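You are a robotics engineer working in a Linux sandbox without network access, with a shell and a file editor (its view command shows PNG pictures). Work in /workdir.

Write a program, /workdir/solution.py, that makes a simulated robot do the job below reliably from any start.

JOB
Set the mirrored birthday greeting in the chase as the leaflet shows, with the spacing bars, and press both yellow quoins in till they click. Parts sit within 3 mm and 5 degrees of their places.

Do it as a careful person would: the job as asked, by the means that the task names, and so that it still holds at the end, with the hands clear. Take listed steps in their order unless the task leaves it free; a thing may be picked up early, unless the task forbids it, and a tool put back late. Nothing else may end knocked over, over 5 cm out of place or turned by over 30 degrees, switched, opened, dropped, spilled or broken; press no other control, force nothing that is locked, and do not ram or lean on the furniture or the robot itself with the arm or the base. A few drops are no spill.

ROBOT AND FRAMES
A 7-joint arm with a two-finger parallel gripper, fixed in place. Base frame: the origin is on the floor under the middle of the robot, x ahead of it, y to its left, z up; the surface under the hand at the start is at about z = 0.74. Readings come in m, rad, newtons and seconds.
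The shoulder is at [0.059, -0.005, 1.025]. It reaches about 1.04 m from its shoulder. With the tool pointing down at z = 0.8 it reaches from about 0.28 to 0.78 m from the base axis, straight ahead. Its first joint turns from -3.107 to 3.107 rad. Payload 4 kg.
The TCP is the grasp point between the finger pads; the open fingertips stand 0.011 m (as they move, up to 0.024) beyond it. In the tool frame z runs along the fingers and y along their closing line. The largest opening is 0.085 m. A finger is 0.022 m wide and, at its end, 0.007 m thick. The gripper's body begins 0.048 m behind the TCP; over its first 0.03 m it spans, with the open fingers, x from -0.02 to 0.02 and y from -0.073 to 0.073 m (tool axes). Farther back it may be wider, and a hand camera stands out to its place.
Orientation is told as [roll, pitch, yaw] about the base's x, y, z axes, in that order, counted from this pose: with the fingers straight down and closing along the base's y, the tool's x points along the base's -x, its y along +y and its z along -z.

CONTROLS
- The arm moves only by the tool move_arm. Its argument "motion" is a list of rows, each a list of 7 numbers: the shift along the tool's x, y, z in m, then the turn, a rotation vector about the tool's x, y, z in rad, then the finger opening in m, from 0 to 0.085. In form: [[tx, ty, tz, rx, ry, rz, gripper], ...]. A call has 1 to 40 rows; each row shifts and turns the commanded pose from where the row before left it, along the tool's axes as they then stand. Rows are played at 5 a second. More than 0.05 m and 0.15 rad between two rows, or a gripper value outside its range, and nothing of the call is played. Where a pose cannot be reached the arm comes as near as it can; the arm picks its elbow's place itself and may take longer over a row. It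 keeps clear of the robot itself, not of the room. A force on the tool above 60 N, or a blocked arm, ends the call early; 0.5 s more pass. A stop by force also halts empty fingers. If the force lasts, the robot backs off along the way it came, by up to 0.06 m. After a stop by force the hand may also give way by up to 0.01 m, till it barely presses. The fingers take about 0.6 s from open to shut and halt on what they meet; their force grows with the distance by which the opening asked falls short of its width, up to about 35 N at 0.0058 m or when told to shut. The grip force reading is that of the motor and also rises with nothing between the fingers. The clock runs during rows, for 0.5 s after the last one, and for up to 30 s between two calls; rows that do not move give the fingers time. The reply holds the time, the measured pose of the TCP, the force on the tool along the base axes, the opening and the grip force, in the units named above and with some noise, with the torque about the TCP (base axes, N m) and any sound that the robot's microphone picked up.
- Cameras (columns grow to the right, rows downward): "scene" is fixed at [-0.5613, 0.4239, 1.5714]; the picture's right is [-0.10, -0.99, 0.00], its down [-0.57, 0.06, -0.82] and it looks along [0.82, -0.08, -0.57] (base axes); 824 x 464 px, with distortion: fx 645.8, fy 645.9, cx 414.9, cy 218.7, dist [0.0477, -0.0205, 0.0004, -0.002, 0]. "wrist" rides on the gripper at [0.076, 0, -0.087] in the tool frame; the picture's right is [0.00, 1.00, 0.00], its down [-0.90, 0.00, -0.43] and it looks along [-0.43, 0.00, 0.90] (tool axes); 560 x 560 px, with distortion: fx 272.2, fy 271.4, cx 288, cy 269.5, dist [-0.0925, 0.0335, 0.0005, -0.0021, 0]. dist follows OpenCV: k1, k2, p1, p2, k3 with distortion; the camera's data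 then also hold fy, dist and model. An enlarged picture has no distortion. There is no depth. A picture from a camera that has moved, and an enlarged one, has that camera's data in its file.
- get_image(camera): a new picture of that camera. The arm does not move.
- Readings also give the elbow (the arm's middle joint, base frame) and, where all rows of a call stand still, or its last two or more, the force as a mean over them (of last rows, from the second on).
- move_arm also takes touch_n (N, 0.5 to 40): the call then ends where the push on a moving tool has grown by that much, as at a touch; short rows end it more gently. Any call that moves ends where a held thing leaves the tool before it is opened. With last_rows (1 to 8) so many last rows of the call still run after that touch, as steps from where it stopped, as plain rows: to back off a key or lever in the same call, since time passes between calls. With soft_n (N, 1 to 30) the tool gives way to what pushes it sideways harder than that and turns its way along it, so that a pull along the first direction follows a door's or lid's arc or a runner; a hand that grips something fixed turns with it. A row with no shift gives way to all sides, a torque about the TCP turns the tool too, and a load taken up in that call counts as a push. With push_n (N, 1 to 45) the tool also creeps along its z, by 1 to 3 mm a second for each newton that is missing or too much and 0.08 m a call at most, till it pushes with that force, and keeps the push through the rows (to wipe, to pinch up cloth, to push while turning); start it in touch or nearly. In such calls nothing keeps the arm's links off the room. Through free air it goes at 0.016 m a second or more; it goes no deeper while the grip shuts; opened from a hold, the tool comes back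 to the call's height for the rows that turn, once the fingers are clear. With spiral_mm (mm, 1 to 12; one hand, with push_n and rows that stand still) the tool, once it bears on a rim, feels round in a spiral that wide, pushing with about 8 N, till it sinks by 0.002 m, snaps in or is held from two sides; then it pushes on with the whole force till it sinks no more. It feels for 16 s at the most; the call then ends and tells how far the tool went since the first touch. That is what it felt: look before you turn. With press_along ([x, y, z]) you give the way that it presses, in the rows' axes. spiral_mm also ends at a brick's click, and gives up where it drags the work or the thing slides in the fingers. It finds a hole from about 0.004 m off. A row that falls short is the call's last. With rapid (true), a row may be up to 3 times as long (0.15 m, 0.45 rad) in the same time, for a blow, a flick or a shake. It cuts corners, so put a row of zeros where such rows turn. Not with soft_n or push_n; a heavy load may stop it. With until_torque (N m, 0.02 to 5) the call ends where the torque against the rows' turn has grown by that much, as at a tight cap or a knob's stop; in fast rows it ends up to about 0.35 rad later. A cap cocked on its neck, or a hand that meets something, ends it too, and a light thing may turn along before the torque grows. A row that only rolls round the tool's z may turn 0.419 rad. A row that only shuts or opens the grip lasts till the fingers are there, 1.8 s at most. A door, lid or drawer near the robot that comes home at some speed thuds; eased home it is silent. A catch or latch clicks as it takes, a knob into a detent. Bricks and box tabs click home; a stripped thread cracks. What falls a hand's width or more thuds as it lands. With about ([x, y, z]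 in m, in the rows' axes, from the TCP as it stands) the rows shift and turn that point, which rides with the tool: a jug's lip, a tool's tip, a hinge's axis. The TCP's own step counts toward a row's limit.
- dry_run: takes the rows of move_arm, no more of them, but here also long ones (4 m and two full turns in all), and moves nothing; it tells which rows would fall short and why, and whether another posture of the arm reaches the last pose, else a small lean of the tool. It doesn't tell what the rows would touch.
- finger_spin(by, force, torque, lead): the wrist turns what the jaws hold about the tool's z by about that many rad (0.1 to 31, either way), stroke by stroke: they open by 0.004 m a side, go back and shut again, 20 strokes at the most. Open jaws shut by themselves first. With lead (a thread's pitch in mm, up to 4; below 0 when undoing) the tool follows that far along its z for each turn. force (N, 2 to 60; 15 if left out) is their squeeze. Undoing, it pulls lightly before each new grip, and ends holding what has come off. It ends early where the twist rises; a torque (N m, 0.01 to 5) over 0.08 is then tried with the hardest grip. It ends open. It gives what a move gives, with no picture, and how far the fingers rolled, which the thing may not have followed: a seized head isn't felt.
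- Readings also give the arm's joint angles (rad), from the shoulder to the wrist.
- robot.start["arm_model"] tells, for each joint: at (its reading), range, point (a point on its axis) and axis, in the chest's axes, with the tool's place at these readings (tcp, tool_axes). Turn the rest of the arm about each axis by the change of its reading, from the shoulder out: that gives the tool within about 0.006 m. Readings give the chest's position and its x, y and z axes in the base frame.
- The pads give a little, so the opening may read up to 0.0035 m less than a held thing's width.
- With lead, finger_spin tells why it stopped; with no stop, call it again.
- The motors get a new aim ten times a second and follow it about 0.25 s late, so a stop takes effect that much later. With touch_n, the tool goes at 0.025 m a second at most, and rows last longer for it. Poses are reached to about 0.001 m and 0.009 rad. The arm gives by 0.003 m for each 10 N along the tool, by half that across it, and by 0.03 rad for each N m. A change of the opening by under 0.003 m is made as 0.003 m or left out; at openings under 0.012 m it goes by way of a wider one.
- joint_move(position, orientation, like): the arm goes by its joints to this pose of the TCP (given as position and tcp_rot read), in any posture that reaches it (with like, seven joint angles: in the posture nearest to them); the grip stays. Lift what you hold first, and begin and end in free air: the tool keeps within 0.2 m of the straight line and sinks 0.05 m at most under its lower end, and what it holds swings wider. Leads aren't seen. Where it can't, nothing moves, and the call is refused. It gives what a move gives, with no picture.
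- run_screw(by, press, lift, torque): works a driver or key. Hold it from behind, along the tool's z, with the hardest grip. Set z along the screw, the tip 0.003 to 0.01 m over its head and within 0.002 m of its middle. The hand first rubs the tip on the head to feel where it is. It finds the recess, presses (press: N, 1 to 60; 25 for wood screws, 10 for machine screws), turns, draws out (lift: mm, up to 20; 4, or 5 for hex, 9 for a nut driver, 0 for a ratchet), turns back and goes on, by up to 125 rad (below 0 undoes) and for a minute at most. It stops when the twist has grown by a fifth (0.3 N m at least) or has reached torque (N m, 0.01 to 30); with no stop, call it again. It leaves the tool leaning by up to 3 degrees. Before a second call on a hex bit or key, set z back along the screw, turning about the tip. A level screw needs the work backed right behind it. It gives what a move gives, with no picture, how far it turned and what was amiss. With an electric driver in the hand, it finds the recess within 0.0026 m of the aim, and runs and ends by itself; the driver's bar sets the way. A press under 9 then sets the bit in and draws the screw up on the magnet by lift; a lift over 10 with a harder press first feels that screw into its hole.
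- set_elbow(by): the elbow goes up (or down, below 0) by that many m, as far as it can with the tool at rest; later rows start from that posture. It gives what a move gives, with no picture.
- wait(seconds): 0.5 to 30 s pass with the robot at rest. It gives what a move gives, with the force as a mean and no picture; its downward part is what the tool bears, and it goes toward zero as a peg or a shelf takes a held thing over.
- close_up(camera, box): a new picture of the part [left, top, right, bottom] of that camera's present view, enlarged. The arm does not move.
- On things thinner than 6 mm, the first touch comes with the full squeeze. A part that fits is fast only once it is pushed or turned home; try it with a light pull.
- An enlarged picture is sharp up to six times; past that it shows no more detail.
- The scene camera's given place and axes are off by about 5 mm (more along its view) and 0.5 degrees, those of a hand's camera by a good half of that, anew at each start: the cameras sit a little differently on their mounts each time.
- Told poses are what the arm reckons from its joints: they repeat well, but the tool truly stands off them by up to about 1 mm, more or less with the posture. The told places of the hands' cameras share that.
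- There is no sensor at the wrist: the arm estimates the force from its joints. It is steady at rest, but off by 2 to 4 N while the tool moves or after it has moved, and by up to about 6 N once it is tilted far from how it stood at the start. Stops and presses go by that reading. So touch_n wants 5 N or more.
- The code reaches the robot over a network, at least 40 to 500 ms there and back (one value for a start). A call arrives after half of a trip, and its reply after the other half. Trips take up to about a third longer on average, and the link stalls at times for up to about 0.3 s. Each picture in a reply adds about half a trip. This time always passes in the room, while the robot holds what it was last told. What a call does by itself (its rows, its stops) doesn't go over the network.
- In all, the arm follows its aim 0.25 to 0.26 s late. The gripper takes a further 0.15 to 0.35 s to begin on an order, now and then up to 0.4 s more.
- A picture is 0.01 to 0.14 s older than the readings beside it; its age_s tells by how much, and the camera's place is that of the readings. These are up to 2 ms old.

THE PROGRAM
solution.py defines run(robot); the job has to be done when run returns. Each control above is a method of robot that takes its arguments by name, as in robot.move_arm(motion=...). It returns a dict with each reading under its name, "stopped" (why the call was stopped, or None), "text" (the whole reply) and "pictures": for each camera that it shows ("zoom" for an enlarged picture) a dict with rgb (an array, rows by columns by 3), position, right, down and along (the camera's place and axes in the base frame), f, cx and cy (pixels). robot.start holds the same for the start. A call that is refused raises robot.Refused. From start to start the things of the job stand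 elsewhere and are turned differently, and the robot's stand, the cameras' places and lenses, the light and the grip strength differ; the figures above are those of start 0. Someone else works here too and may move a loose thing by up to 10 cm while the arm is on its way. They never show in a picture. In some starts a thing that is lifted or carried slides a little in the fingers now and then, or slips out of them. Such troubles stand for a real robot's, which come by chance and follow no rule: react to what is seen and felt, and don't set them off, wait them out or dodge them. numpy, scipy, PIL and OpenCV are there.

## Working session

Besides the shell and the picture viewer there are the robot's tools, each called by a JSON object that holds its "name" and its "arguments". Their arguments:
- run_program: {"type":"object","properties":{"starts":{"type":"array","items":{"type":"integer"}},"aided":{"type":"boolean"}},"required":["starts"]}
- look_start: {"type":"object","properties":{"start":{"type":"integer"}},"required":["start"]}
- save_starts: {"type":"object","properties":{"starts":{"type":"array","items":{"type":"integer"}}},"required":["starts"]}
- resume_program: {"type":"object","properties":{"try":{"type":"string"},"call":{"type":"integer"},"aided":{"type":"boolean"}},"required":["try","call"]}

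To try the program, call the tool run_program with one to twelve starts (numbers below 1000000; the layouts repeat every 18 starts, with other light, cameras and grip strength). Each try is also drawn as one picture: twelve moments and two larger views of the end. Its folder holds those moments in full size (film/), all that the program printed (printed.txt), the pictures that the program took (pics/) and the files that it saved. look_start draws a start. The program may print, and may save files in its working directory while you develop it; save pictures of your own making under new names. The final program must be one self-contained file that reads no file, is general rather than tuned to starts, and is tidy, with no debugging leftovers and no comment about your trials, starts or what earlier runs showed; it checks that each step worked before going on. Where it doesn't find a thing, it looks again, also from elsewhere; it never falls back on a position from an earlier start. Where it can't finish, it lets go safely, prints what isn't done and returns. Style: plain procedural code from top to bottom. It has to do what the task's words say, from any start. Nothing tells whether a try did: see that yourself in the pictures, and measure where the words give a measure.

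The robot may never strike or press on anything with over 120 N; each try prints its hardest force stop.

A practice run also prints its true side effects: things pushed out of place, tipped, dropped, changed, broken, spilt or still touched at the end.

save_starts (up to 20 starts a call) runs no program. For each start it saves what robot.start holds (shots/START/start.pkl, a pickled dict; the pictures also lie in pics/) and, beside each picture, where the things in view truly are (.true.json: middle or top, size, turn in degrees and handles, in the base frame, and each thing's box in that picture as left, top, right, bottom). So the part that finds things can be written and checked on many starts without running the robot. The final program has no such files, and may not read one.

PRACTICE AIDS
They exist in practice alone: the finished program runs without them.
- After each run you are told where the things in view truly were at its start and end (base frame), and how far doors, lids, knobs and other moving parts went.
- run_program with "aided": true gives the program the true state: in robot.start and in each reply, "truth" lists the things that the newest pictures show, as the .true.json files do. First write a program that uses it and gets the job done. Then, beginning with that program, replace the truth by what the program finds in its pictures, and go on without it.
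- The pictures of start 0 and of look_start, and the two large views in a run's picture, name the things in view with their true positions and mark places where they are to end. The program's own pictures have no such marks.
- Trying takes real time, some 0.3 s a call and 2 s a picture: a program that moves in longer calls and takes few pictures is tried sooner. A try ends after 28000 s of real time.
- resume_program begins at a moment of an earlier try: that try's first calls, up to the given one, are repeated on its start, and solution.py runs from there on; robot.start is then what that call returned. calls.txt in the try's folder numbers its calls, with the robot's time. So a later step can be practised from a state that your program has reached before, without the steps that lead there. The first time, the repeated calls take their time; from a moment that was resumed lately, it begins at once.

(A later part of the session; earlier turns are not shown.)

```bash
cd /workdir/dev; sed -n 30,80p p8_set.py; cat p7_grip.py
```

```text
    add(["red bar"], -81.6, 57.6, (Y,))
    add(["silver bar"], 97.5, -26.4, (Y,))
    add(["quoin"], 70, -41.1, (X, -X))
    add(["quoin"], -22, -41.1, (X, -X))
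    return slots


def offsets(thing, slot):
    """How far the corners of a thing are from those of a place, in the axes of the chase."""
    (R, centre), shape = in_chase(thing["pose"]), SHAPES[slot["kind"]]
    twins = shape["same"] + [about_z(np.pi)] * (slot["kind"] == "H")
    R = max((R @ twin for twin in twins), key=np.trace)
    return corners_of((R, centre, shape["half"])) - corners_of((LEVEL, slot["place"], shape["half"]))


def holders():
    """For each place, the part that lies flat at it or at its entry (a quoin: in the gap); None where there is none."""
    found = []
    for slot in S["slots"]:
        along = 0.06 * X * (slot["kind"] == "quoin")
        options = [(abs(off).max(), index) for index, thing in enumerate(S["things"])
                   if thing["kind"] == slot["kind"] and not any(thing is other for other in found)
                   for off in [offsets(thing, slot)]
                   if (off + along > [-0.016, -0.028, -0.003]).all() and (off - along < [0.008, 0.004, 0.003]).all()
                   and np.ptp(off, axis=0).max() < 0.011 + 0.09 * SHAPES[slot["kind"]]["half"].max()]
        found.append(S["things"][min(options)[1]] if options else None)
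    return found


def count_filled():
    return sum(map(bool, holders()))


def loose_things():
    placed = holders()
    return [thing for thing in S["things"] if not any(thing is other for other in placed)]


def way_in(held, seated, drop):
    """Poses of the tool from over the chase down to a drop above the pose that would seat the load on the floor."""
    way, tilt, height = GUIDE.get(held["kind"], (0 * X, 0.0, drop))
    half, ahead, level = SHAPES[held["kind"]]["half"], S["chase"][0] @ way, shifted(seated, height * UP)
    rim = joined(seated, held["pose"])[1] + abs(half @ way) * ahead + (WALL - FLOOR - half[2]) * UP
    lean = turn(tilt * np.cross(UP, ahead))
    leaning = joined((lean, rim - lean @ rim), level)
    apart = shifted(leaning, -2.5 * MM * ahead)
    return [shifted(apart, (0.027 - height) * UP), apart, leaning, level, shifted(seated, drop * UP)]


def can_let_go(pose, width, boxes):
    return all(clearance(pose, width + spare, boxes) > 0.6 * MM for spare in (3 * MM, 0))


# ---------------------------------------------------------------- taking a part and laying it aside

SWEEP = 0.036  # the stroke that tips a bar over an edge


def turns_left(kind, R):
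    """How many quarter turns a part is from lying the right way up."""
    return round(1 - max(R[2] @ twin[:, 2] for twin in SHAPES[kind]["same"]))


def grips(kind, pose):
    """Ways to hold a part, the most natural first: a cost, the pose of the tool, and the load that it then has."""
    half, upward, found = SHAPES[kind]["half"], np.argmax(abs(pose[0][2])), []
    top = np.sign(pose[0][2, upward]) * LEVEL[upward]
    for across, sign, pitch in product(range(3), (1, -1), either_way(0.26, 0.52, 0.79, 1.05)):
        if across == upward or half[across] > 0.03:
            continue
        relief = SHAPES[kind]["relief"] * (across == 2)
        along, width, y = 3 - upward - across, 2 * half[across] + relief, sign * LEVEL[across]
        z = turn(pitch * y) @ -top
        axes = np.c_[np.cross(y, z), y, z]
        for offset, depth in product(either_way(0.004, 0.02, 0.038), np.array([10, 8, 6.5, 5, 3, 1.5, 0, -1.4]) * MM):
            tip = (half[upward] - depth) * top + offset * LEVEL[along] + relief / 2 * UP
            bite = depth + 0.009 * abs(np.sin(pitch))
            if abs(offset) > half[along] - 3 * MM or bite < 4.9 * MM:
                continue
            grip = axes, tip - fingertip(width) * z
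            load = inverse(grip)
            end_hidden = "bar" in kind and not 0.018 < load[1][0] + half[along] * np.cos(pitch) < 0.105
            cost = (0.5 * abs(pitch) + (3 if kind == "silver bar" else 0.3) * abs(offset) / half[along]
                    + 60 * max(0.01 - bite, 0) + 0.6 * end_hidden + 0.3 * (width > 0.04))
            found += [(cost + 2 * abs(roll) + (abs(roll) > 0.3), grip, tip, roll * LEVEL[along],
                       {"kind": kind, "pose": load, "width": width, "askew": abs(roll)})
                      for roll in either_way(0.15, 0.3, 0.4)]
    for cost, grip, tip, roll, held in sorted(found, key=lambda option: option[0]):
        yield cost, joined(pose, joined((turn(roll), tip - turn(roll) @ tip), grip)), held


def best_grip(thing, use):
    """The pose, opening and load of the best grip on a thing for which use(load) has a plan; None if there is none."""
    boxes, own = obstacles(thing["pose"][1], 0.25, thing), [body(thing["kind"], thing["pose"])]
    least, best = np.inf, None
    for cost, pose, held in grips(thing["kind"], thing["pose"]):
        if cost > least:
            break
        strain = awkwardness(pose)
        if strain is None or wrist_turn(shifted(pose, 0.05 * UP), 3 * MM) is None:
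            continue
        shut = clearance(pose, held["width"], boxes)
        if shut < MM:
            continue
        room, opening = max((min(shut, clearance(pose, held["width"] + spare, boxes + own)) + spare / 100,
                             held["width"] + spare) for spare in (0.018, 0.012, 0.006))
        cost += strain + 0.5 * ramp(room, 5 * MM, MM) + 0.3 * sum(
            norm(pose[1] - p) < 8 * MM and norm(turn_vector(R.T @ pose[0])) < 0.1 for R, p in S["missed"])
        plan = room > MM and cost < least and use(held)
        if plan and cost + plan[0] < least:
            least, best = cost + plan[0], (pose, opening, held)
    return best


def is_rolled(held, width):
    """Whether the width of a bar between the fingers shows that it lies on another face than it seemed to."""
    other = 2 * np.sort(SHAPES[held["kind"]]["half"])[:2].sum() - held["width"]
    return "bar" in held["kind"] and abs(width - other) < abs(width - held["width"]) - 0.5 * MM


def pick(thing, pose, opening, held):
    """Takes a thing and lifts it.  False, with the hand empty, if it wasn't there or didn't lie as expected."""
    if reach_down(pose, opening):
        width = set_fingers(0)
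        rolled = is_rolled(held, width)
        if not rolled and -4.5 * MM < width - held["width"] < 2 * MM + 0.014 * held["askew"]:
            S["things"] = [other for other in S["things"] if other is not thing]
            S["held"] = held
            rise()
            return bool(S["held"])
        set_fingers(opening)
        rise()
        if rolled:
            quarter = turn(np.pi / 2 * LEVEL[np.argmax(SHAPES[held["kind"]]["half"])])
            thing["pose"] = thing["pose"][0] @ quarter, thing["pose"][1]
            return False
    print(f"The grip on the {name_of(held['kind'])} missed.")
    S["missed"].append(pose)
    return False


def load_view():
    kind, pose = S["held"]["kind"], joined(S["tool"], S["held"]["pose"])
    return snap(corners_of((*pose, SHAPES[kind]["half"] + 0.025)))


def check_load(view):
    """Measures how the load sits in the fingers.  False if the picture doesn't show it clearly."""
    held, tool = S["held"], S["tool"]
    kind, pose = held["kind"], joined(tool, held["pose"])
    boxes = near(fixtures() + bodies(S["things"]), pose[1], 0.12)
    held_by = stiffness([0.01, 0.001, 0.003, 0.005, 0.15, 0.02], tool[0])
    tip, fits = fingertip(held["width"]) * UP, []
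    for pitch, shift in product(either_way(0.07, 0.2, 0.4), either_way(0.006, 0.012)):
        slid = joined((turn(pitch * Y), tip - turn(pitch * Y) @ tip + shift * X), held["pose"])
        fitted = fit(kind, joined(tool, slid), [view], WIDE if fits else WIDE[4:], held_by, boxes)
        doubt = 0.3 * ramp(roughness(kind, fitted, [view], boxes), 0.2, 0.5) + 0.04 * bool(pitch or shift)
        fits.append((agreement(kind, fitted, [view], boxes) - doubt, fitted))
        if fits[-1][0] > 0.7 and "bar" not in kind:
            break
    merit, pose = max(fits, key=lambda option: option[0])
    if merit > 0.3:
        held["pose"] = joined(inverse(tool), pose)
    return merit > 0.3


def check_load_turned():
    """The same with the hand turned, for when glare washes out the load's colour."""
    R, point = S["tool"]
    turned = [(tool_axes(heading_of(R) + spin), point + 0.02 * UP) for spin in (1.0, -1.0)]
    return any(S["held"] and is_passable(pose, 0.008) and travel(pose, rest=1) and check_load(load_view())
               for pose in turned)


def places_to_rest():
    """Points on the mats, and points at their edges and on a wall of the chase, each with the way over that edge."""
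    for R, centre, half in S["mats"]:
        for x, y in product(*[np.linspace(-1, 1, 7)] * 2):
            yield centre + R @ ((half - [0.03, 0.03, 0]) * [x, y, 1]), 0 * UP
        for way, along in product((X, Y, -X, -Y), either_way(0.03, 0.06)):
            yield centre + R @ ((half - 0.016) * way + along * np.cross(UP, way) + half * UP), R @ way
    R, centre = S["chase"]
    yield centre - (INSIDE[1] + 6 * MM) * R[:, 1] + WALL / 2 * UP, R[:, 1]


def free_spots(but):
    """Those places, each after its cost.  Free and handy ones come first; of the edges, the wall and untried ones."""
    others, spots = bodies(S["things"]) + S["tall"], []
    for point, way in places_to_rest():
        crowding = sum(0.15 * len(near(others, point, distance)) for distance in (0.03, 0.05, 0.08))
        stretch = 2 * abs(norm((point - SHOULDER)[:2]) - 0.56) + 0.5 * norm(point - S["tool"][1])
        tries = 0.5 * sum(norm(point - other) < 0.08 for other in S["tipped"]) - is_over_chase(point)
        edge = to_edge(point + 0.05 * way)
        if edge > 0.05 * norm(way) and all(norm(point - other) > 0.04 for other in but):
            spots.append((crowding + stretch + tries + 0.6 * ramp(edge, 0.16, 0.06), point, way))
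    return sorted(spots, key=lambda spot: spot[0])


def releases(held, turns):
    """Poses over a spot from which a load settles that many quarter turns from the right way up.

    A block that has swivelled in the fingers may be let go on an edge.
    """
    kind, half, grip = held["kind"], SHAPES[held["kind"]]["half"], inverse(held["pose"])
    table = [(LEVEL, -0.1 * UP, np.array([1, 1, 0.1]))]
    tips = either_way(0.12, 0.24) if held is S["held"] and "bar" not in kind else [0]
    for tip, up in product(tips, (*LEVEL, *-LEVEL)):
        flat = turn_between(up, UP) if up[2] >= 0 else turn(np.pi * X)
        R = flat @ turn(tip * grip[0][:, 1])
        lying = R, abs(R[2]) @ half * UP
        if (turns_left(kind, flat) == turns and abs(flat[2]) @ half < 0.02 and (R @ grip[0])[2, 2] < -0.4
                and clearance(joined(lying, grip), held["width"] + 0.008, table) > MM):
            yield lying


def has_room(held, part, spare, boxes):
    """Whether the hand can bring its load down to a pose among some boxes, and open there by the spare width."""
    pose = joined(part, inverse(held["pose"]))
    return all(wrist_turn(shifted(pose, height * UP), 5 * MM) is not None for height in (0, 0.05)) and (
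        not boxes or not overlaps(held["kind"], part, boxes, -8 * MM)
        and clearance(pose, held["width"] + spare, boxes) > 2 * MM)


def rest_for(held, turns, spots, thing=None):
    """A cost, a pose of the tool, a spot and its way, for leaving a load that many turns from the right way up.

    A block on its side is best laid facing across the arm, since the wrist can lean that way for the next turn.
    A bar on its side can't be turned up in the fingers: it is laid along an edge, to be tipped off.
    """
    kind, grip = held["kind"], inverse(held["pose"])
    tipping = bool("bar" in kind and not turns and abs(grip[0][2, 1]) > 0.7 and abs(held["pose"][1][0]) < 0.012)
    spots = [spot for spot in spots if spot[2].any() == tipping][:41 if tipping else 25]
    for lying, (cost, spot, way) in product(releases(held, turns + tipping), spots):
        boxes = [box for box in obstacles(spot, 0.25, thing) if box[1][2] + box[2][2] > spot[2] + MM]
        spins = ([turn_between(lying[0] @ grip[0][:, 1] * [1, 1, 0], side * way) for side in (1, -1)] if tipping
                 else [about_z(step * np.pi / 6) for step in range(12)])
        parts = [joined((spin, spot), lying) for spin in spins]
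        strains = [(strain + 0.7 * abs(part[0][:, 2] @ outward(spot)), step) for step, part in enumerate(parts)
                   for strain in [awkwardness(joined(part, grip))] if strain is not None]
        for strain, step in sorted(strains):
            if (tipping or is_on_mat(body(kind, parts[step]))) and all(
                    has_room(held, shifted(parts[step], share * SWEEP * way), 0.012 * (1 + tipping), boxes)
                    for share in ((0, 0.5, 1) if tipping else [0])):
                return 0.3 * (cost - spots[0][0]) + strain, joined(parts[step], grip), spot, way
    return None


def is_on_mat(box):
    """Whether a mat bears a box; the ends of a long one may stand out."""
    corners = corners_of((*box[:2], np.minimum(box[2], 0.045)))
    return any((abs((corners - centre) @ R)[:, :2] < half[:2] - 4 * MM).all() for R, centre, half in S["mats"])


def let_go(level):
    """Opens the fingers as far as there is room, so that the load settles on a level, and draws them up."""
    held, S["held"] = S["held"], None
    pose = joined(S["tool"], held["pose"])
    boxes = obstacles(pose[1], 0.15)
    spares = [spare for spare in (0.012, 0.007) if clearance(S["tool"], held["width"] + spare, boxes) > 0.5 * MM]
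    set_fingers(held["width"] + max(spares, default=0.003))
    S["things"].append({"kind": held["kind"], "pose": laid_flat(held["kind"], pose, level), "merit": SURE})
    rise()


def tip_off(spot, way):
    """Opens the fingers and sweeps the bar that they held over an edge, so that it rolls a quarter turn."""
    held, S["held"] = S["held"], None
    R, centre = joined(S["tool"], held["pose"])
    set_fingers(held["width"] + 0.024)
    first = shifted(S["tool"], (spot[2] + 7 * MM - bottom(finger_boxes(S["tool"], S["opening"])[0])) * UP)
    play([first] + line(first, shifted(first, SWEEP * way), 1.5 * MM), touch_n=12)
    S["tipped"].append(spot)
    rolled = turn(np.pi / 2 * np.cross(UP, way)) @ R, centre + SWEEP * way
    S["things"].append({"kind": held["kind"], "pose": laid_flat(held["kind"], rolled, S["table"]), "merit": SURE})
    rise()


def lay_aside():
    """Lays the load on a free spot of a mat, as nearly the right way up as the grip allows."""
    blocked = []
    while S["held"]:
        check_load(load_view())
        spots = free_spots(blocked)
        plan = next(filter(None, (rest_for(S["held"], turns, spots) for turns in range(3))), None)
        if plan and len(blocked) < 4:
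            blocked.append(plan[2])
            if not travel(shifted(plan[1], 0.03 * UP)):
                continue
            move(shifted(plan[1], -2.5 * MM * UP), 2 * MM, touch_n=6)
            if S["tool"][1][2] > plan[1][1][2] + 5 * MM:
                rise()
                continue
            if S["held"] and plan[3].any():
                tip_off(*plan[2:])
        else:
            move(shifted(S["tool"], (S["table"] - min(map(bottom, moving_boxes(S["tool"])))) * UP), 2 * MM, touch_n=6)
        if S["held"]:
            let_go(S["table"] + MAT)


def take(thing, use):
    """Picks a thing up for a use, or else so that it can be laid down better.  None if no grip is free."""
    for _ in range(2):  # the fingers may find that it lies otherwise than it looked
        pose, spots = thing["pose"], free_spots([])
        turns = turns_left(thing["kind"], pose[0])
        uses = [use] * bool(use and not turns) + [
            lambda held, left=left: rest_for(held, left, spots, thing) for left in range(max(turns - 1, 0), turns + 1)]
        grip = next(filter(None, (best_grip(thing, use) for use in uses)), None)
        taken = grip and pick(thing, *grip)
        if thing["pose"] is pose:
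            break
    return taken
```

```bash
cd /workdir/dev; cat dbg.py j_drop.py off.py t49.py tr.sh ed.py; ls ../runs | tail -15
```

```text
import pickle, time, copy, traceback, base64
np.set_printoptions(suppress=True, precision=2, linewidth=200)
_G = dict(globals())
LOGF, TRACE = open('log.pkl', 'wb'), open('trace.txt', 'w')
N = dict(call=0, view=0, step=0)
def state():
    return {k: v for k, v in S.items() if k not in ('robot', 'lens', 'reply')}
def log(what, **k):
    pickle.dump(dict(k, what=what, call=N['call']), LOGF); LOGF.flush()
def trace(*a):
    _print(*a, file=TRACE, flush=True)
_print = print
def print(*a):
    _print(*a); trace('PRINT', *a); N['prints'] = N.get('prints', 0) + 1
def told(t):
    if not t: return str(t)
    R, c = t['pose']
    if S.get('chase') and is_over_chase(c):
        R, c = in_chase(t['pose']); w = 'in'
    else: c = c - S['table'] * UP; w = 'at'
    return f"{t['kind'][:3]}:{t.get('merit', 0):.2f} {w}({c[0]*1e3:.1f},{c[1]*1e3:.1f},{c[2]*1e3:.1f}) y{np.degrees(np.arctan2(R[1,0],R[0,0])):.1f} t{np.degrees(np.arccos(np.clip(R[2,2],-1,1))):.0f}"
class Counting:
    def __init__(self, robot): self.robot, self.start, self.Refused = robot, robot.start, robot.Refused
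    def __getattr__(self, name):
        def f(**k):
            r = getattr(self.robot, name)(**k); N['call'] += 1; return r
        return f
def view_of(picture, hand=()):
    view = _G['view_of'](picture, hand)
    view['id'] = N['view']; N['view'] += 1
    log('view', id=view['id'], picture=dict(picture, rgb=cv2.imencode('.png', picture['rgb'])[1]), hand=list(hand), tool=S['tool'], mount=S['mount'])
    return view
def call(control, **arguments):
    ok = _G['call'](control, **arguments); r = S['reply']
    p = in_chase(S['tool'])[1] if S.get('chase') and is_over_chase(S['tool'][1]) else S['tool'][1]
    trace('      ', N['call'], control[:4], len(arguments.get('motion', [])), *[f'{k}={v}' for k, v in arguments.items() if k in ('touch_n', 'push_n')], 't', r['time_s'], 'p', np.round(p * 1e3, 1), 'F', r['ft_force'], 'w', r['width'], 'j', np.round(np.array(r['joint angles'])[[2, 6]], 2), (r['stopped'] or '')[:70], r.get('heard') or '')
    return ok
def revise(views, middle, span):
    log('revise', S=state(), ids=[v['id'] for v in views], middle=middle, span=span)
    old = list(S['things']); t0 = time.process_time()
    _G['revise'](views, middle, span)
    new = [t for t in S['things'] if not any(t is o for o in old)]
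    trace('    revise', [v['id'] for v in views], f'{span:.2f} {time.process_time()-t0:.1f}s', len(old), '>', len(S['things']), ' | '.join(map(told, new)))
def check_load(view):
    log('load', S=state(), id=view['id']); before = S['held']['pose']
    v = _G['check_load'](view)
    a = S['held']['pose']
    trace('    load', N['view'] - 1, bool(v), 'shift', (a[1] - before[1]) * 1e3, 'turn', np.degrees(turn_vector(a[0] @ before[0].T)))
    return v
def follow_chase(pose):
    d = in_chase(pose); trace('    chase', d[1][:2] * 1e3, f'{np.degrees(turn_vector(d[0])[2]):.2f}')
    _G['follow_chase'](pose)
def pick(thing, pose, opening, held):
    g = inverse(held['pose'])
    trace('  pick', told(thing), f"lean {np.degrees(norm(lean_of(pose[0]))):.0f} w {held['width']*1e3:.0f} open {opening*1e3:.0f} askew {held['askew']} tip", (g[1] + g[0][:, 2] * fingertip(held['width'])) * 1e3)
    r = _G['pick'](thing, pose, opening, held); trace('  picked', r); return r
def traced(name, show=lambda r: r):
    def f(*a, **k):
        r = _G[name](*a, **k); trace('  ' + name, show(r)); return r
    globals()[name] = f
traced('examine', told); traced('find', told); traced('enter'); traced('lay_aside'); traced('inspect_chase'); traced('gauge', lambda r: (r, S['table'], S['mount'][1] * 1e3, S['chase'][1], [(b[1], b[0][:, 2], b[2][0]) for b in S['tall']]))
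traced('feel_level', lambda r: (r - S['table']) * 1e3); traced('tip_off'); traced('nudge'); traced('drag_for', lambda r: r and r[3]); traced('take'); traced('draw_chase')
traced('push_for', lambda r: r and (r[0], in_chase(r[1])[1] * 1e3 - (fingertip(r[0]) * 1e3 - 4) * UP, r[2] @ S['chase'][0] * 1e3, round(np.degrees(heading_of(in_chase(r[1])[0])))))
def next_step():
    log('step', S=state(), step=N['step'])
    left = unfinished()
    if left: trace('STEP', N['step'], 'call', N['call'], 'slot', [k is left[0][0] for k in S['slots']].index(True), left[0][0]['kind'], told(left[0][1]), left[0][1] and offsets(left[0][1], left[0][0]).min(0) * 1e3, f'cpu {time.process_time():.0f}')
    N['step'] += 1
    if left and STOP(left[0][0], left[0][1]) or N.get('prints', 0) > 40 or N['step'] > 130: return False
    return _G['next_step']()
STOP = lambda slot, thing: False
def events(name):
    f = open(name, 'rb')
    while True:
        try: yield pickle.load(f)
        except Exception: return
def resume(robot):
    import glob
    name, hit = glob.glob(f'/workdir/runs/{RES[0]}*/log.pkl')[0], RES[1]
    E = [e for e in events(name) if e['what'] == 'lens' or e['what'] == 'step' and e['step'] == hit]
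    lens, e = E[0]['lens'], E[1]; log('lens', lens=lens); trace('RESUME', name, hit)
    S.update(tipped=[], felt=0.0, draws=0, locked=0, filled=0, floor=np.zeros((0, 3))); S.update(e['S']); [k.setdefault('presses', 0) for k in S['slots']]; N.update(call=e['call'], step=hit)
    S.update(robot=robot, lens=lens, reply=robot.start); aim = S['aim']
    call('wait', seconds=0.5); S['aim'] = aim
def BODY(robot):
    while next_step():
        pass
    rise(); print('left:', [slot['kind'] for slot, _ in unfinished()])
def run(robot):
    robot = Counting(robot)
    try:
        if robot.start['time_s'] > 5: resume(robot); BODY(robot)
        else:
            log('lens', lens=robot.start['pictures']['wrist']); _G['run'](robot)
    except Exception:
        print(traceback.format_exc())
    log('end', S=state())
    print('steps', N['step'], 'calls', N['call'], 'views', N['view'], f'cpu {time.process_time():.0f}')
DICE = np.random.default_rng(time.time_ns() % 2**31)
P_BLOCK, P_OTHER = 0.12, 0.6
_travel, _call = travel, call
def travel(goal, rest=0):
    h = S['held']
    if h and not h.get('judged'):
        h['judged'] = True
        n = N.setdefault('dropped', []).count(h['kind'])
        N['drop'] = DICE.random() < (P_BLOCK if h['kind'] in TYPE else P_OTHER) and n < 2 + (h['kind'] == 'quoin')
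    return _travel(goal, rest)
def call(control, **a):
    if control == 'move_arm' and N.pop('drop', None) and S['held'] and len(a['motion']) < 34:
        rows = a['motion']; k = max(int(len(rows) * DICE.random() ** 0.6) - 1, 0)
        N['dropped'].append(S['held']['kind']); trace('  DROP', S['held']['kind'], k, len(rows))
        rows += [[0.0] * 7 for _ in range(max(0, k + 7 - len(rows)))]
        for row in rows[k:k + 3]: row[6] = float(S['held']['width'] + 0.008)
    return _call(control, **a)
import sys,time,json,glob,pickle,os
sys.path.insert(0,'/workdir/dev')
from data import load
for f in sorted(glob.glob('/workdir/dev/p[0-9]_*.py')): exec(compile(open(f).read(),f,'exec'))
np.set_printoptions(suppress=True,precision=2,linewidth=170)
def views_of(st):
    L=load(st); S['mount']=(LEVEL,np.zeros(3)); V={}
    for t,p,r,_ in L[1:]:
        pose=(Rotation.from_euler('xyz',r['tcp_rot']).as_matrix()@DOWN,np.array(r['position']))
        V.setdefault(t,[]).append(view_of(p,finger_boxes(pose,r['width'])))
    S['white']=table_tint(V['A'][0]); S['table']=0.74
    return V,L[0][3]
def open_run(name):
    global RUN
    RUN=pickle.load(open(glob.glob(f'/workdir/runs/{name}*/log.pkl')[0],'rb')); S.update(RUN['S']); return RUN
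def V_(i):
    p=RUN['views'][i]; v=view_of(dict(p,rgb=cv2.imdecode(p['rgb'],1)),p['hand']); v['tool']=p['tool']; return v
def tagged(*tags): return [V_(i) for i,p in enumerate(RUN['views']) if p['tag'] in tags]
def draw(view,things,scale=1.0,text=True,boxes=()):
    im=cv2.resize(np.uint8(view['image'][...,::-1]),None,fx=scale,fy=scale,interpolation=cv2.INTER_CUBIC if scale>=1 else cv2.INTER_AREA)
    for t in things:
        kind,pose,*q=(t['kind'],t['pose'],t.get('merit',0)) if isinstance(t,dict) else t
        P,_,s=outline(SHAPES[kind],pose,view,list(boxes))
        for u,k in zip((project(view,P)+.5)*scale-.5,s): cv2.circle(im,(int(u[0]*16),int(u[1]*16)),11,[(255,0,255),(255,255,0),(0,255,0),(0,128,255)][k],-1,cv2.LINE_AA,4)
        u=project(view,pose[1])*scale
        if text and len(P): cv2.putText(im,kind[:3]+(' %.2f'%q[0] if q else ''),(int(u[0])-20,int(u[1])-22),0,.45,(0,0,255),1,cv2.LINE_AA)
    return im
def sheet(ims,cols,name='/workdir/v/a.png'):
    ims=list(ims)
    while len(ims)%cols: ims.append(ims[0]*0)
    cv2.imwrite(name,np.vstack([np.hstack(ims[i:i+cols]) for i in range(0,len(ims),cols)]))
def truth_kind(t):
    n=t['name'].split()
    return '*' if n[0]=='star' else n[1].upper() if n[0]=='letter' else 'chase' if n[1]=='chase' else 'quoin' if n[1]=='quoin' else n[0]+' bar'
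def open_log(name):
    global EV,VIEWS
    f=open(glob.glob(f'/workdir/runs/{name}*/log.pkl')[0],'rb'); EV=[]
    while True:
        try: EV.append(pickle.load(f))
        except Exception: break
    VIEWS={e['id']:e for e in EV if e['what']=='view'}; S.update([e for e in EV if 'S' in e][-1]['S']); return EV
def W_(i):
    e=VIEWS[i]; p=e['picture']; v=view_of(dict(p,rgb=cv2.imdecode(p['rgb'],1)),e['hand']); v['tool']=e['tool']; v['id']=i; return v
def at(e):
    import copy; S.update(copy.deepcopy(e['S']))
# replay chase revisions: RUN first_call last_call
exec(open('/workdir/dev/off.py').read())
def told(t):
    R,c=in_chase(t['pose']); return f"{t['kind'][:3]}:{t.get('merit',0):.2f}({c[0]*1e3:.0f},{c[1]*1e3:.0f},{c[2]*1e3:.0f})y{np.degrees(np.arctan2(R[1,0],R[0,0])):.0f}t{np.degrees(np.arccos(np.clip(R[2,2],-1,1))):.0f}"
open_log(sys.argv[1]); S.update([e for e in EV if e['what']=='step'][0]['S']); FL=find_floor([W_(i) for i in range(8)],0.4*X+0.1*Y,1.9); ims=[]
for e in EV:
    if e['what']=='revise' and int(sys.argv[2])<=e['call']<=int(sys.argv[3]):
        at(e); S['floor']=FL
        if not is_over_chase(e['middle']): continue
        V=[W_(i) for i in e['ids']]; t0=time.process_time(); revise(V,e['middle'],e['span'])
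        H=holders(); print(e['call'],e['ids'],f'{time.process_time()-t0:.1f}s',''.join(s['kind'][0] if h else '_' for s,h in zip(S['slots'],H)),[told(t) for t in loose_things() if is_over_chase(t['pose'][1])])
        ims.append(draw(V[0],S['things'],500/V[0]['image'].shape[0]))
sheet(ims[-6:],3)
#!/bin/bash
# short digest of a run's trace
f=$(ls -d /workdir/runs/$1*/trace.txt | head -1)
grep -v "^       " $f | grep -vE "revise|inspect_chase True|lay_aside None|  find |picked True|enter True|take True" | awk '/^    chase/{gsub(/[\[\]]/," "); if ($2*$2+$3*$3>0.6) print; next} {print}' | cut -c1-${2:-170}
def sub(f, a, b, n=1):
    f = '/workdir/dev/' + f
    s = open(f).read(); assert s.count(a) >= 1, (f, a); assert n != 1 or s.count(a) == 1, (f, a, s.count(a)); open(f, 'w').write(s.replace(a, b))
def between(f, a, b, new):
    f = '/workdir/dev/' + f
    s = open(f).read(); i = s.index(a); j = s.index(b, i) if b else len(s); open(f, 'w').write(s[:i] + new + s[j:])
040_start30013
041_start30009
041_start30011
041_start30013
041_start30014
042_start30009
042_start30010
042_start30011
042_start30012
042_start30013
042_start30015
042_start30016
042_start30017
042_start30018
042_start30019
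```

```bash
cd /workdir/dev; python3 t49.py 042_start30013 876 950 2>&1 | tail -20; ./tr.sh 042_start30013 200 | tail -42
```

```text
876 [238, 239] 2.0s *HAPPY*bBIRTHDAYrs__ []
884 [240, 241] 2.0s *HAPPY*bBIRTHDAY_s__ ['red:0.84(-89,15,4)y41t92']
889 [240, 241, 242, 243] 3.3s *HAPPY*bBIRTHDAY_s__ ['red:0.88(-88,15,5)y180t2']
893 [244, 245] 2.7s *HAPPY*bBIRTHDAYrs__ []
897 [246, 247] 1.6s *HAPPY*bBIRTHDAY_s__ ['red:0.89(-88,15,5)y179t7']
902 [246, 247, 248, 249] 3.0s *HAPPY*bBIRTHDAY_s__ ['red:0.94(-88,15,5)y180t2']
906 [250, 251] 2.3s *HAPPY*bBIRTHDAYrs__ []
910 [252, 253] 1.4s *HAPPY*bBIRTHDAYrs__ []
932 [259, 260] 1.5s *HAPPY*bBIRTHDAY_sq_ ['red:0.86(-87,15,5)y179t11']
936 [259, 260, 261, 262] 2.9s *HAPPY*bBIRTHDAY_sq_ ['red:0.93(-88,15,5)y180t2']
940 [263, 264] 2.3s *HAPPY*bBIRTHDAYrsq_ []
944 [265, 266] 1.8s *HAPPY*bBIRTHDAY_sq_ ['red:0.87(-88,15,5)y179t5']
949 [265, 266, 267, 268] 2.8s *HAPPY*bBIRTHDAY_sq_ ['red:0.91(-88,15,5)y180t2']
STEP 48 call 889 slot 16 red bar None None cpu 148
  examine red:1.04 in(-88.9,15.1,3.0) y-179.5 t0
STEP 49 call 902 slot 16 red bar None None cpu 154
  examine red:1.05 in(-88.9,15.3,3.0) y-179.5 t0
STEP 50 call 910 slot 18 quoin None None cpu 157
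  examine quo:0.91 at(412.5,-403.8,18.0) y134.6 t0
  pick quo:0.91 at(412.5,-403.8,18.0) y134.6 t0 lean 15 w 16 open 34 askew 0 tip [0. 0. 2.]
    load 256 False shift [0. 0. 0.] turn [0. 0. 0.]
    load 257 True shift [-0.89  0.54  0.87] turn [ 0.01  0.46 -0.01]
    load 258 False shift [0. 0. 0.] turn [0. 0. 0.]
STEP 51 call 936 slot 16 red bar None None cpu 163
  examine red:1.02 in(-88.9,15.2,3.0) y-179.5 t0
STEP 52 call 949 slot 16 red bar None None cpu 169
  examine red:1.03 in(-89.0,15.4,3.0) y-179.7 t0
STEP 53 call 961 slot 16 red bar None None cpu 175
  examine red:1.03 in(-88.9,15.2,3.0) y-179.6 t0
STEP 54 call 974 slot 16 red bar None None cpu 181
  examine red:1.02 in(-88.8,15.1,3.0) y-179.6 t0
STEP 55 call 987 slot 16 red bar None None cpu 186
  examine red:1.01 in(-88.9,15.2,3.0) y-179.6 t0
STEP 56 call 999 slot 16 red bar None None cpu 193
  examine red:1.02 in(-88.8,15.1,3.0) y-179.6 t0
STEP 57 call 1007 slot 18 quoin quo:0.78 in(45.6,-48.6,6.4) y-179.8 t4 [-0.41 -0.16  1.36] cpu 196
STEP 58 call 1020 slot 16 red bar None None cpu 200
  examine red:1.06 in(-89.1,15.1,3.0) y-179.6 t0
STEP 59 call 1032 slot 16 red bar None None cpu 206
  examine red:1.00 in(-89.1,15.4,3.0) y-179.5 t0
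STEP 60 call 1044 slot 16 red bar None None cpu 212
  examine red:1.03 in(-89.0,15.5,3.0) y-179.6 t0
STEP 61 call 1057 slot 16 red bar None None cpu 218
  examine red:1.03 in(-89.0,15.2,3.0) y-179.6 t0
STEP 62 call 1070 slot 16 red bar None None cpu 224
  examine red:1.01 in(-88.9,15.3,3.0) y-179.5 t0
STEP 63 call 1082 slot 16 red bar None None cpu 229
  examine red:1.00 in(-88.7,15.3,3.0) y-179.5 t0
STEP 64 call 1094 slot 16 red bar None None cpu 235
  examine red:1.02 in(-88.8,15.3,3.0) y-179.6 t0
STEP 65 call 1107 slot 16 red bar None None cpu 241
  examine red:1.06 in(-89.2,15.4,3.0) y-179.6 t0
STEP 66 call 1120 slot 16 red bar None None cpu 247
PRINT Not done: red bar, quoin.
PRINT steps 67 calls 1121 views 349 cpu 247
```

```bash
cd /workdir/dev; cat p3_search.py
```

```text
# ---------------------------------------------------------------- searching pictures for things

CELL = 1.5 * MM
COLOURS = "red", "brown", "yellow", "wood", "grey"
CHASE_FITS, SURE, PLAUSIBLE = 0.75, 0.55, 0.2  # merits of a fit


def colour_map(view, colour, known):
    """How much each pixel has a colour, and which pixels are neither fingers nor one of the known boxes."""
    blur = 0.6 * MM * view["f"] / (view["pose"][1][2] - S["table"])
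    image = cv2.GaussianBlur(view["image"], (0, 0), blur)
    if colour == "grey":
        slopes = np.gradient(np.log(image + 10), axis=(0, 1))
        value = ramp(norm(np.hypot(*slopes)) * blur, 0.008, 0.07)
    else:
        value = ramp(likeness(image, colour), 0.05, 0.7)
    return value, view["mask"] * uncovered(view, known)


def level_grid(middle, count, cell, height):
    ticks = (np.arange(count) - (count - 1) / 2) * cell
    return np.stack([*np.meshgrid(middle[0] + ticks, middle[1] + ticks), np.full((count, count), height)], -1)


def plan_of(views, maps, grid):
    """The mean of the views' colour maps at the points of a grid, where more than one view holds them."""
    total, count = np.zeros((2, *grid.shape[:2]), np.float32)
    for view, (value, unknown) in zip(views, maps):
        pixels = project(view, grid)
        total += sample(value * unknown, pixels) * framed(view, pixels)
        count += framed(view, pixels)
    return total / np.maximum(count, 1) * (count >= min(2, len(views)))


def peaks(answer, least, width):
    return list(zip(*np.nonzero((answer > least) & (answer == cv2.dilate(answer, np.ones((width, width)))))))


def template(kind, R):
    """Weights that answer to the top of a level shape in a plan of its colour (of edges, if it is grey)."""
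    half, drawn = SHAPES[kind]["half"][:2], SHAPES[kind]["drawn"]
    reach = np.ceil(abs(R[:2, :2]) @ half / CELL).astype(int) + 4

    def mask(polygons, width=0):
        canvas = np.zeros(2 * reach[::-1] + 1, np.uint8)
        corners = [np.int32((polygon @ R[:2, :2].T / CELL + reach) * 16) for polygon in polygons]
        if width:
            cv2.polylines(canvas, corners, True, 1, width, shift=4)
        else:
            cv2.fillPoly(canvas, corners, 1, shift=4)
        return np.float32(canvas / canvas.sum())

    def grown(length):
        return [oblong(-1, 1, -1, 1) * (half + length)]

    if SHAPES[kind]["colour"] == "grey":
        return 1.2 * (mask(grown(0) + drawn, 1) - mask(grown(-4 * MM) + grown(5 * MM), 1))
    return mask(grown(-CELL)) - 0.8 * mask(grown(4.5 * MM), 2)


def level_poses(kind, views, maps, middle, span, levels):
    """Rough poses of a bar or the chase in a square, the likeliest first."""
    half, least, found, kept = SHAPES[kind]["half"], 0.1 if SHAPES[kind]["colour"] == "grey" else 0.25, [], []
    grids = [level_grid(middle, int(span / CELL), CELL, level + 2 * half[2]) for level in levels]
    plans = [(grid, plan) for grid in grids for plan in [plan_of(views, maps, grid)] if plan.sum() > 100]
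    for angle in np.arange(0, np.pi, 4.5 * MM / norm(half)) if plans else ():
        weights = template(kind, about_z(angle))
        for grid, plan in plans:
            answer = cv2.filter2D(plan, -1, weights, borderType=cv2.BORDER_CONSTANT)
            found += [(answer[at], angle, grid[at] - half[2] * UP) for at in peaks(answer, least, 15)]
    for _, angle, centre in sorted(found, key=lambda guess: -guess[0]):
        if len(kept) < 5 and not any(norm(centre - other) < 8 * MM and abs(angle - its) < 0.15 for its, other in kept):
            kept.append((angle, centre))
    return [(about_z(angle + spin), centre) for angle, centre in kept for spin in (0, np.pi)[:1 + (kind == "chase")]]


def patches_of(views, maps, middle, span, lowest):
    """The middles of patches of a colour that have the size of a block, the strongest first."""
    grid = level_grid(middle, int(span / CELL), CELL, lowest + 0.02)
    plan = cv2.morphologyEx(plan_of(views, maps, grid), cv2.MORPH_CLOSE, np.ones((9, 9)))
    broad = cv2.morphologyEx(cv2.GaussianBlur(plan, (0, 0), 4), cv2.MORPH_OPEN, np.ones((37, 37)))
    answer = cv2.GaussianBlur(cv2.morphologyEx(plan - broad, cv2.MORPH_OPEN, np.ones((5, 5))), (0, 0), 4)
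    return [grid[at] for at in sorted(peaks(answer, 0.4, 13), key=lambda at: -answer[at])]


@lru_cache(maxsize=None)
def ways_to_lie(kind):
    """Turns in which a small part may lie, level or leaning; its unmarked spots so turned; their faces and areas."""
    shape, compass = SHAPES[kind], [about_z(step * np.pi / 12) for step in range(24)]
    leans = [LEVEL] + [turn(0.42 * about_z(step * np.pi / 3)[0]) for step in range(6)]
    turns = np.array([lean @ R for lean in leans for R in compass]
                     + [R @ turn(axis * np.pi) for axis in (X / 2, Y / 2, X) for R in compass], np.float32)
    on_same_face = (shape["normals"] @ shape["normals"].T > 0).sum(0)
    area = np.prod(shape["half"]) / (abs(shape["normals"]) @ shape["half"]) / on_same_face
    plain = (shape["normals"][:, 2] < 1) | (sample(shape["stamp"], on_stamp(shape["spots"][None]))[0] < 0.4)
    return turns, turns @ np.float32(shape["spots"][plain].T), np.float32(shape["normals"][plain].T * area[plain])


def small_poses(kinds, views, maps, middle, lowest, highest):
    """Rough kinds and poses of a small part near a point: those that explain most of its colour in the views."""
    cell, size, play = 2.5 * MM, 24, 9
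    heights = np.arange(lowest + 7 * MM, highest + 0.02, 3.5 * MM)
    gains = dict.fromkeys(kinds, 0)
    for view, (value, unknown) in zip(views, maps):
        ray, gain = np.float32(unit(view["pose"][1] - middle)), (2 * value - 1) * unknown
        plans = np.array([sample(gain, project(view, level_grid(middle, size + play - 1, cell, z))) for z in heights])
        windows = np.lib.stride_tricks.sliding_window_view(plans, (size, size), (1, 2)).reshape(-1, size * size)
        for kind in gains:
            turns, spots, faces = ways_to_lie(kind)
            flattened = spots[:, :2] - spots[:, 2:] * (ray[:2] / ray[2])[:, None]
            at = np.clip(flattened / cell + size / 2, 0, size - 1).astype(int)
            index = (np.arange(len(turns))[:, None] * size + at[:, 1]) * size + at[:, 0]
            shown = np.bincount(index.ravel(), np.maximum(ray @ turns @ faces, 0).ravel(), len(turns) * size * size)
            gains[kind] = gains[kind] + np.float32(shown.reshape(len(turns), -1)) @ windows.T
    centres = np.array([level_grid(middle, play, cell, z) for z in heights]).reshape(-1, 3)
    found = []
    for kind, gain in gains.items():
        turns = ways_to_lie(kind)[0]
        foot = centres[:, 2] - (abs(turns[:, 2]) @ SHAPES[kind]["half"])[:, None]
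        gain = gain * (foot > lowest - 3 * MM) * (foot < highest + 3 * MM)
        for group in (turns[:, 2, 2] > 0.95, abs(turns[:, 2, 2] - 0.9) < 0.05, turns[:, 2, 2] < 0.5):
            i, j = np.unravel_index(np.argmax(gain * group[:, None]), gain.shape)
            found.append((gain[i, j], kind, (turn(turn_vector(turns[i])), centres[j])))
    return [guess[1:] for guess in sorted(found, key=lambda guess: -guess[0])[:5]]


def is_upright(kind, R):
    return max(R[2] @ twin[:, 2] for twin in SHAPES[kind]["same"]) > 0.72


def in_view(kind, pose, views):
    """The share of a thing's corners that at least two of the views frame."""
    corners = corners_of(body(kind, pose))
    return (sum(framed(view, project(view, corners)) for view in views) >= min(2, len(views))).mean()


def agreement(kind, pose, views, boxes):
    return match(kind, pose, views, boxes) * ramp(misfit(kind, pose, views, boxes), 0.55, 0.0)


def may_be_floor(kind, pose):
    """Whether what is read as the silver bar may be the bare strip of the chase's floor, which shines alike."""
    return kind == "silver bar" and all(abs(in_chase(pose)[1] - GAP) < [0.02, 0.016, 0.012])


def is_belied(kind, pose):
    """Whether the level that was felt in that strip rules out such a reading."""
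    top = pose[1][2] + SHAPES[kind]["half"][2]
    return may_be_floor(kind, pose) and S["felt"] is not None and abs(top - S["felt"]) > 3 * MM


def appraised(kind, pose, views, radii, boxes, held_by=FREE):
    """A thing fitted to the views, with its merit from 0 to 1; lying the right way up is the likelier case."""
    boxes = near(boxes, pose[1], SHAPES[kind]["half"].max() + 0.03)
    if kind == "silver bar" and held_by is FREE:  # its top alone doesn't tell how it is rolled
        across = unit(np.cross(UP, pose[0][:, 0]))
        pose = np.c_[pose[0][:, 0], across, np.cross(pose[0][:, 0], across)], pose[1]
        held_by = stiffness([0.02, 0.02, 0.02, 1e-3, 1, 1], pose[0])
    pose = fit(kind, pose, views, radii, held_by, boxes)
    merit = agreement(kind, pose, views, boxes)
    merit *= 1.0 if is_upright(kind, pose[0]) else 0.93 if pose[0][2, 2] > -0.7 else 0.85
    merit *= ramp(bottom(body(kind, pose)) - S["table"], -0.012, -0.005) * ramp(in_view(kind, pose, views), 0.2, 0.7)
    return {"kind": kind, "pose": pose, "merit": merit * (not is_belied(kind, pose))}


def is_sure(thing):
    """A bare or narrow face also fits a part of a larger block, so it has to fit better to convince."""
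    plain = thing["kind"] == "I" or not is_upright(thing["kind"], thing["pose"][0])
    return thing["merit"] > SURE + 0.1 * plain


def best_of(things):
    return max(things, key=lambda thing: thing["merit"])


def reconsidered(thing, kinds, views, boxes):
    """The best reading of a box that was found: of all the kinds, and their turns, that would about fill it."""
    (R, centre), shape = thing["pose"], SHAPES[thing["kind"]]
    close, readings = near(boxes, centre, shape["half"].max() + 0.03), []
    for kind in sorted({thing["kind"], *kinds}):
        for Q in SHAPES[kind]["turns"]:
            change = abs(Q) @ SHAPES[kind]["half"] - shape["half"]
            if SHAPES[kind]["colour"] == shape["colour"] and abs(change).max() < 2.8 * MM:
                readings.append((misfit(kind, (R @ Q, centre), views, close) + 10 * norm(change), kind, R @ Q))
    readings.sort(key=lambda reading: reading[0])
    return best_of([thing] + [appraised(kind, (Q, centre), views, NEAR, boxes) for _, kind, Q in readings[:4]])


def identified(guesses, kinds, views, boxes):
    """The best thing that comes of some rough kinds and poses."""
    things = []
    for kind, pose in guesses:
        things.append(appraised(kind, pose, views, WIDE, boxes))
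        if is_sure(things[-1]):
            break
    thing = best_of(things)
    return reconsidered(thing, kinds, views, boxes) if thing["merit"] > 0.1 else thing


def bodies(things):
    return [body(thing["kind"], thing["pose"]) for thing in things]


def overlaps(kind, pose, boxes, depth=3 * MM):
    return bool(boxes) and gaps([body(kind, pose, False)], boxes).min() < -depth


def search(kinds, views, middle, span, levels, fixtures, known):
    """Things of these kinds in a square, apart from the known ones; fixtures and known things are boxes."""
    found, lowest = [], max(min(levels) - FLOOR, S["table"])
    for colour in COLOURS:
        wanted, tried = sorted({kind for kind in kinds if SHAPES[kind]["colour"] == colour}), []
        for _ in range(2 if colour in ("wood", "yellow") else 1) if wanted else ():
            maps = [colour_map(view, colour, known + bodies(filter(is_sure, found))) for view in views]
            if "bar" in wanted[0]:
                groups = [[(wanted[0], pose) for pose in level_poses(wanted[0], views, maps, middle, span, levels)]]
            else:
                points = [point for point in patches_of(views, maps, middle, span, lowest)
                          if not near(S["tall"], point, 5 * MM) and all(norm(point - other) > 0.01 for other in tried)]
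                tried += points
                groups = (small_poses(wanted, views, maps, point, lowest, max(levels)) for point in points)
            for guesses in filter(None, groups):
                found.append(identified(guesses, wanted, views, fixtures + known + bodies(filter(is_sure, found))))
    return found


def without_clashes(things, boxes):
    """The plausible things, the best first, but for those that would stand inside a better one or a box."""
    kept = []
    for thing in sorted(things, key=lambda thing: -thing["merit"]):
        if thing["merit"] > PLAUSIBLE and not overlaps(thing["kind"], thing["pose"], boxes + bodies(kept), 4 * MM):
            kept.append(thing)
    return kept


def near(boxes, point, distance):
    return [box for box in boxes if norm(np.maximum(abs((point - box[1]) @ box[0]) - box[2], 0)) < distance]


def find_mats(views, middle, span):
    cell = span / 400
    grid = level_grid(middle, 400, cell, S["table"] + MAT)
    plan = plan_of(views, [colour_map(view, "green", []) for view in views], grid)
    green = cv2.morphologyEx(np.uint8(plan > 0.55), cv2.MORPH_OPEN, np.ones((3, 3)))
    green = cv2.morphologyEx(green, cv2.MORPH_CLOSE, np.ones((int(0.045 / cell),) * 2))
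    contours, mats = cv2.findContours(green, cv2.RETR_EXTERNAL, cv2.CHAIN_APPROX_SIMPLE)[0], []
    for contour in sorted(contours, key=cv2.contourArea, reverse=True):
        centre, size, angle = cv2.minAreaRect(contour)
        if cv2.contourArea(contour) * cell ** 2 > 0.008 and max(size) * cell < 0.33:
            mats.append((about_z(np.radians(angle)), grid[0, 0] + [*np.multiply(centre, cell), -MAT / 2],
                         np.array([*np.multiply(size, cell / 2) + 4 * MM, MAT / 2])))
    return mats[:2]


def find_floor(views, middle, span):
    """Points at the table's height past its edge: those of broad areas that are neither bright grey nor green."""
    cell, maps = span / 400, []
    grid = level_grid(middle, 400, cell, S["table"])
    for view in views:
        bright = view["image"].mean(-1) > 0.5 * np.percentile(view["image"], 90)
        table = np.maximum(bright * likeness(view["image"], "grey"), likeness(view["image"], "green"))
        maps.append((1 - table, view["mask"]))
    floor = cv2.morphologyEx(np.uint8(plan_of(views, maps, grid) > 0.4), cv2.MORPH_CLOSE, np.ones((3, 3)))
    disc = cv2.getStructuringElement(cv2.MORPH_ELLIPSE, (2 * int(0.1 / cell) + 1,) * 2)
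    return grid[cv2.morphologyEx(floor, cv2.MORPH_OPEN, disc) > 0]


def raised_points(views):
    """Features that two views share, where they stand well above the table."""
    sift, features, points = cv2.SIFT_create(contrastThreshold=0.015), [], []
    for view in views:
        keys, codes = sift.detectAndCompute(np.uint8(view["image"].mean(-1)), view["mask"])
        rays = np.c_[(cv2.KeyPoint_convert(keys) - view["centre"]) / view["f"], np.ones(len(keys))]
        features.append((view["pose"][1], unit(rays @ view["pose"][0].T), codes))
    for (a, rays_a, codes_a), (b, rays_b, codes_b) in combinations(features, 2):
        for best, second in cv2.BFMatcher().knnMatch(codes_a, codes_b, k=2):
            u, v = rays_a[best.queryIdx], rays_b[best.trainIdx]
            lengths = np.linalg.lstsq(np.c_[u, -v], b - a, rcond=None)[0]
            p, q = a + lengths[0] * u, b + lengths[1] * v
            if best.distance < 0.8 * second.distance and norm(p - q) < 4 * MM and 0.04 < p[2] - S["table"] < 0.3:
                points.append(p)
    return np.array(points).reshape(-1, 3)


def find_leaflet(views):
    """A list of one box round the leaflet and its stand, from the plane of its print; empty if there is none."""
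    points, dice = raised_points(views), np.random.default_rng(0)
    if len(points) < 12:
        return []
    trios = points[dice.integers(len(points), size=(400, 3))]
    normals = unit(np.cross(trios[:, 1] - trios[:, 0], trios[:, 2] - trios[:, 0]))
    close = (abs(points @ normals.T - (trios[:, 0] * normals).sum(-1)) < 4 * MM) & (norm(normals[:, :2]) > 0.6)
    points = points[close[:, np.argmax(close.sum(0))]]
    points = points[norm(points - np.median(points, axis=0)) < 0.35]
    if len(points) < 12 or np.std(points[:, 2]) < 5 * MM:
        return []
    normal = np.linalg.svd(points - points.mean(0), full_matrices=False)[2][2]
    normal *= np.sign(normal[2])
    across = unit(np.cross(UP, normal))
    pose = np.c_[across, np.cross(normal, across), normal], points.mean(0)
    low, high = np.percentile((points - pose[1]) @ across, [1, 99])
    foot = (S["table"] - pose[1][2]) / pose[0][2, 1]
    spare = max(0.03, (0.47 - high + low) / 2)
    return [box_between(pose, [low - spare, foot, -0.15], [high + spare, foot + 0.33, 5 * MM])]
```

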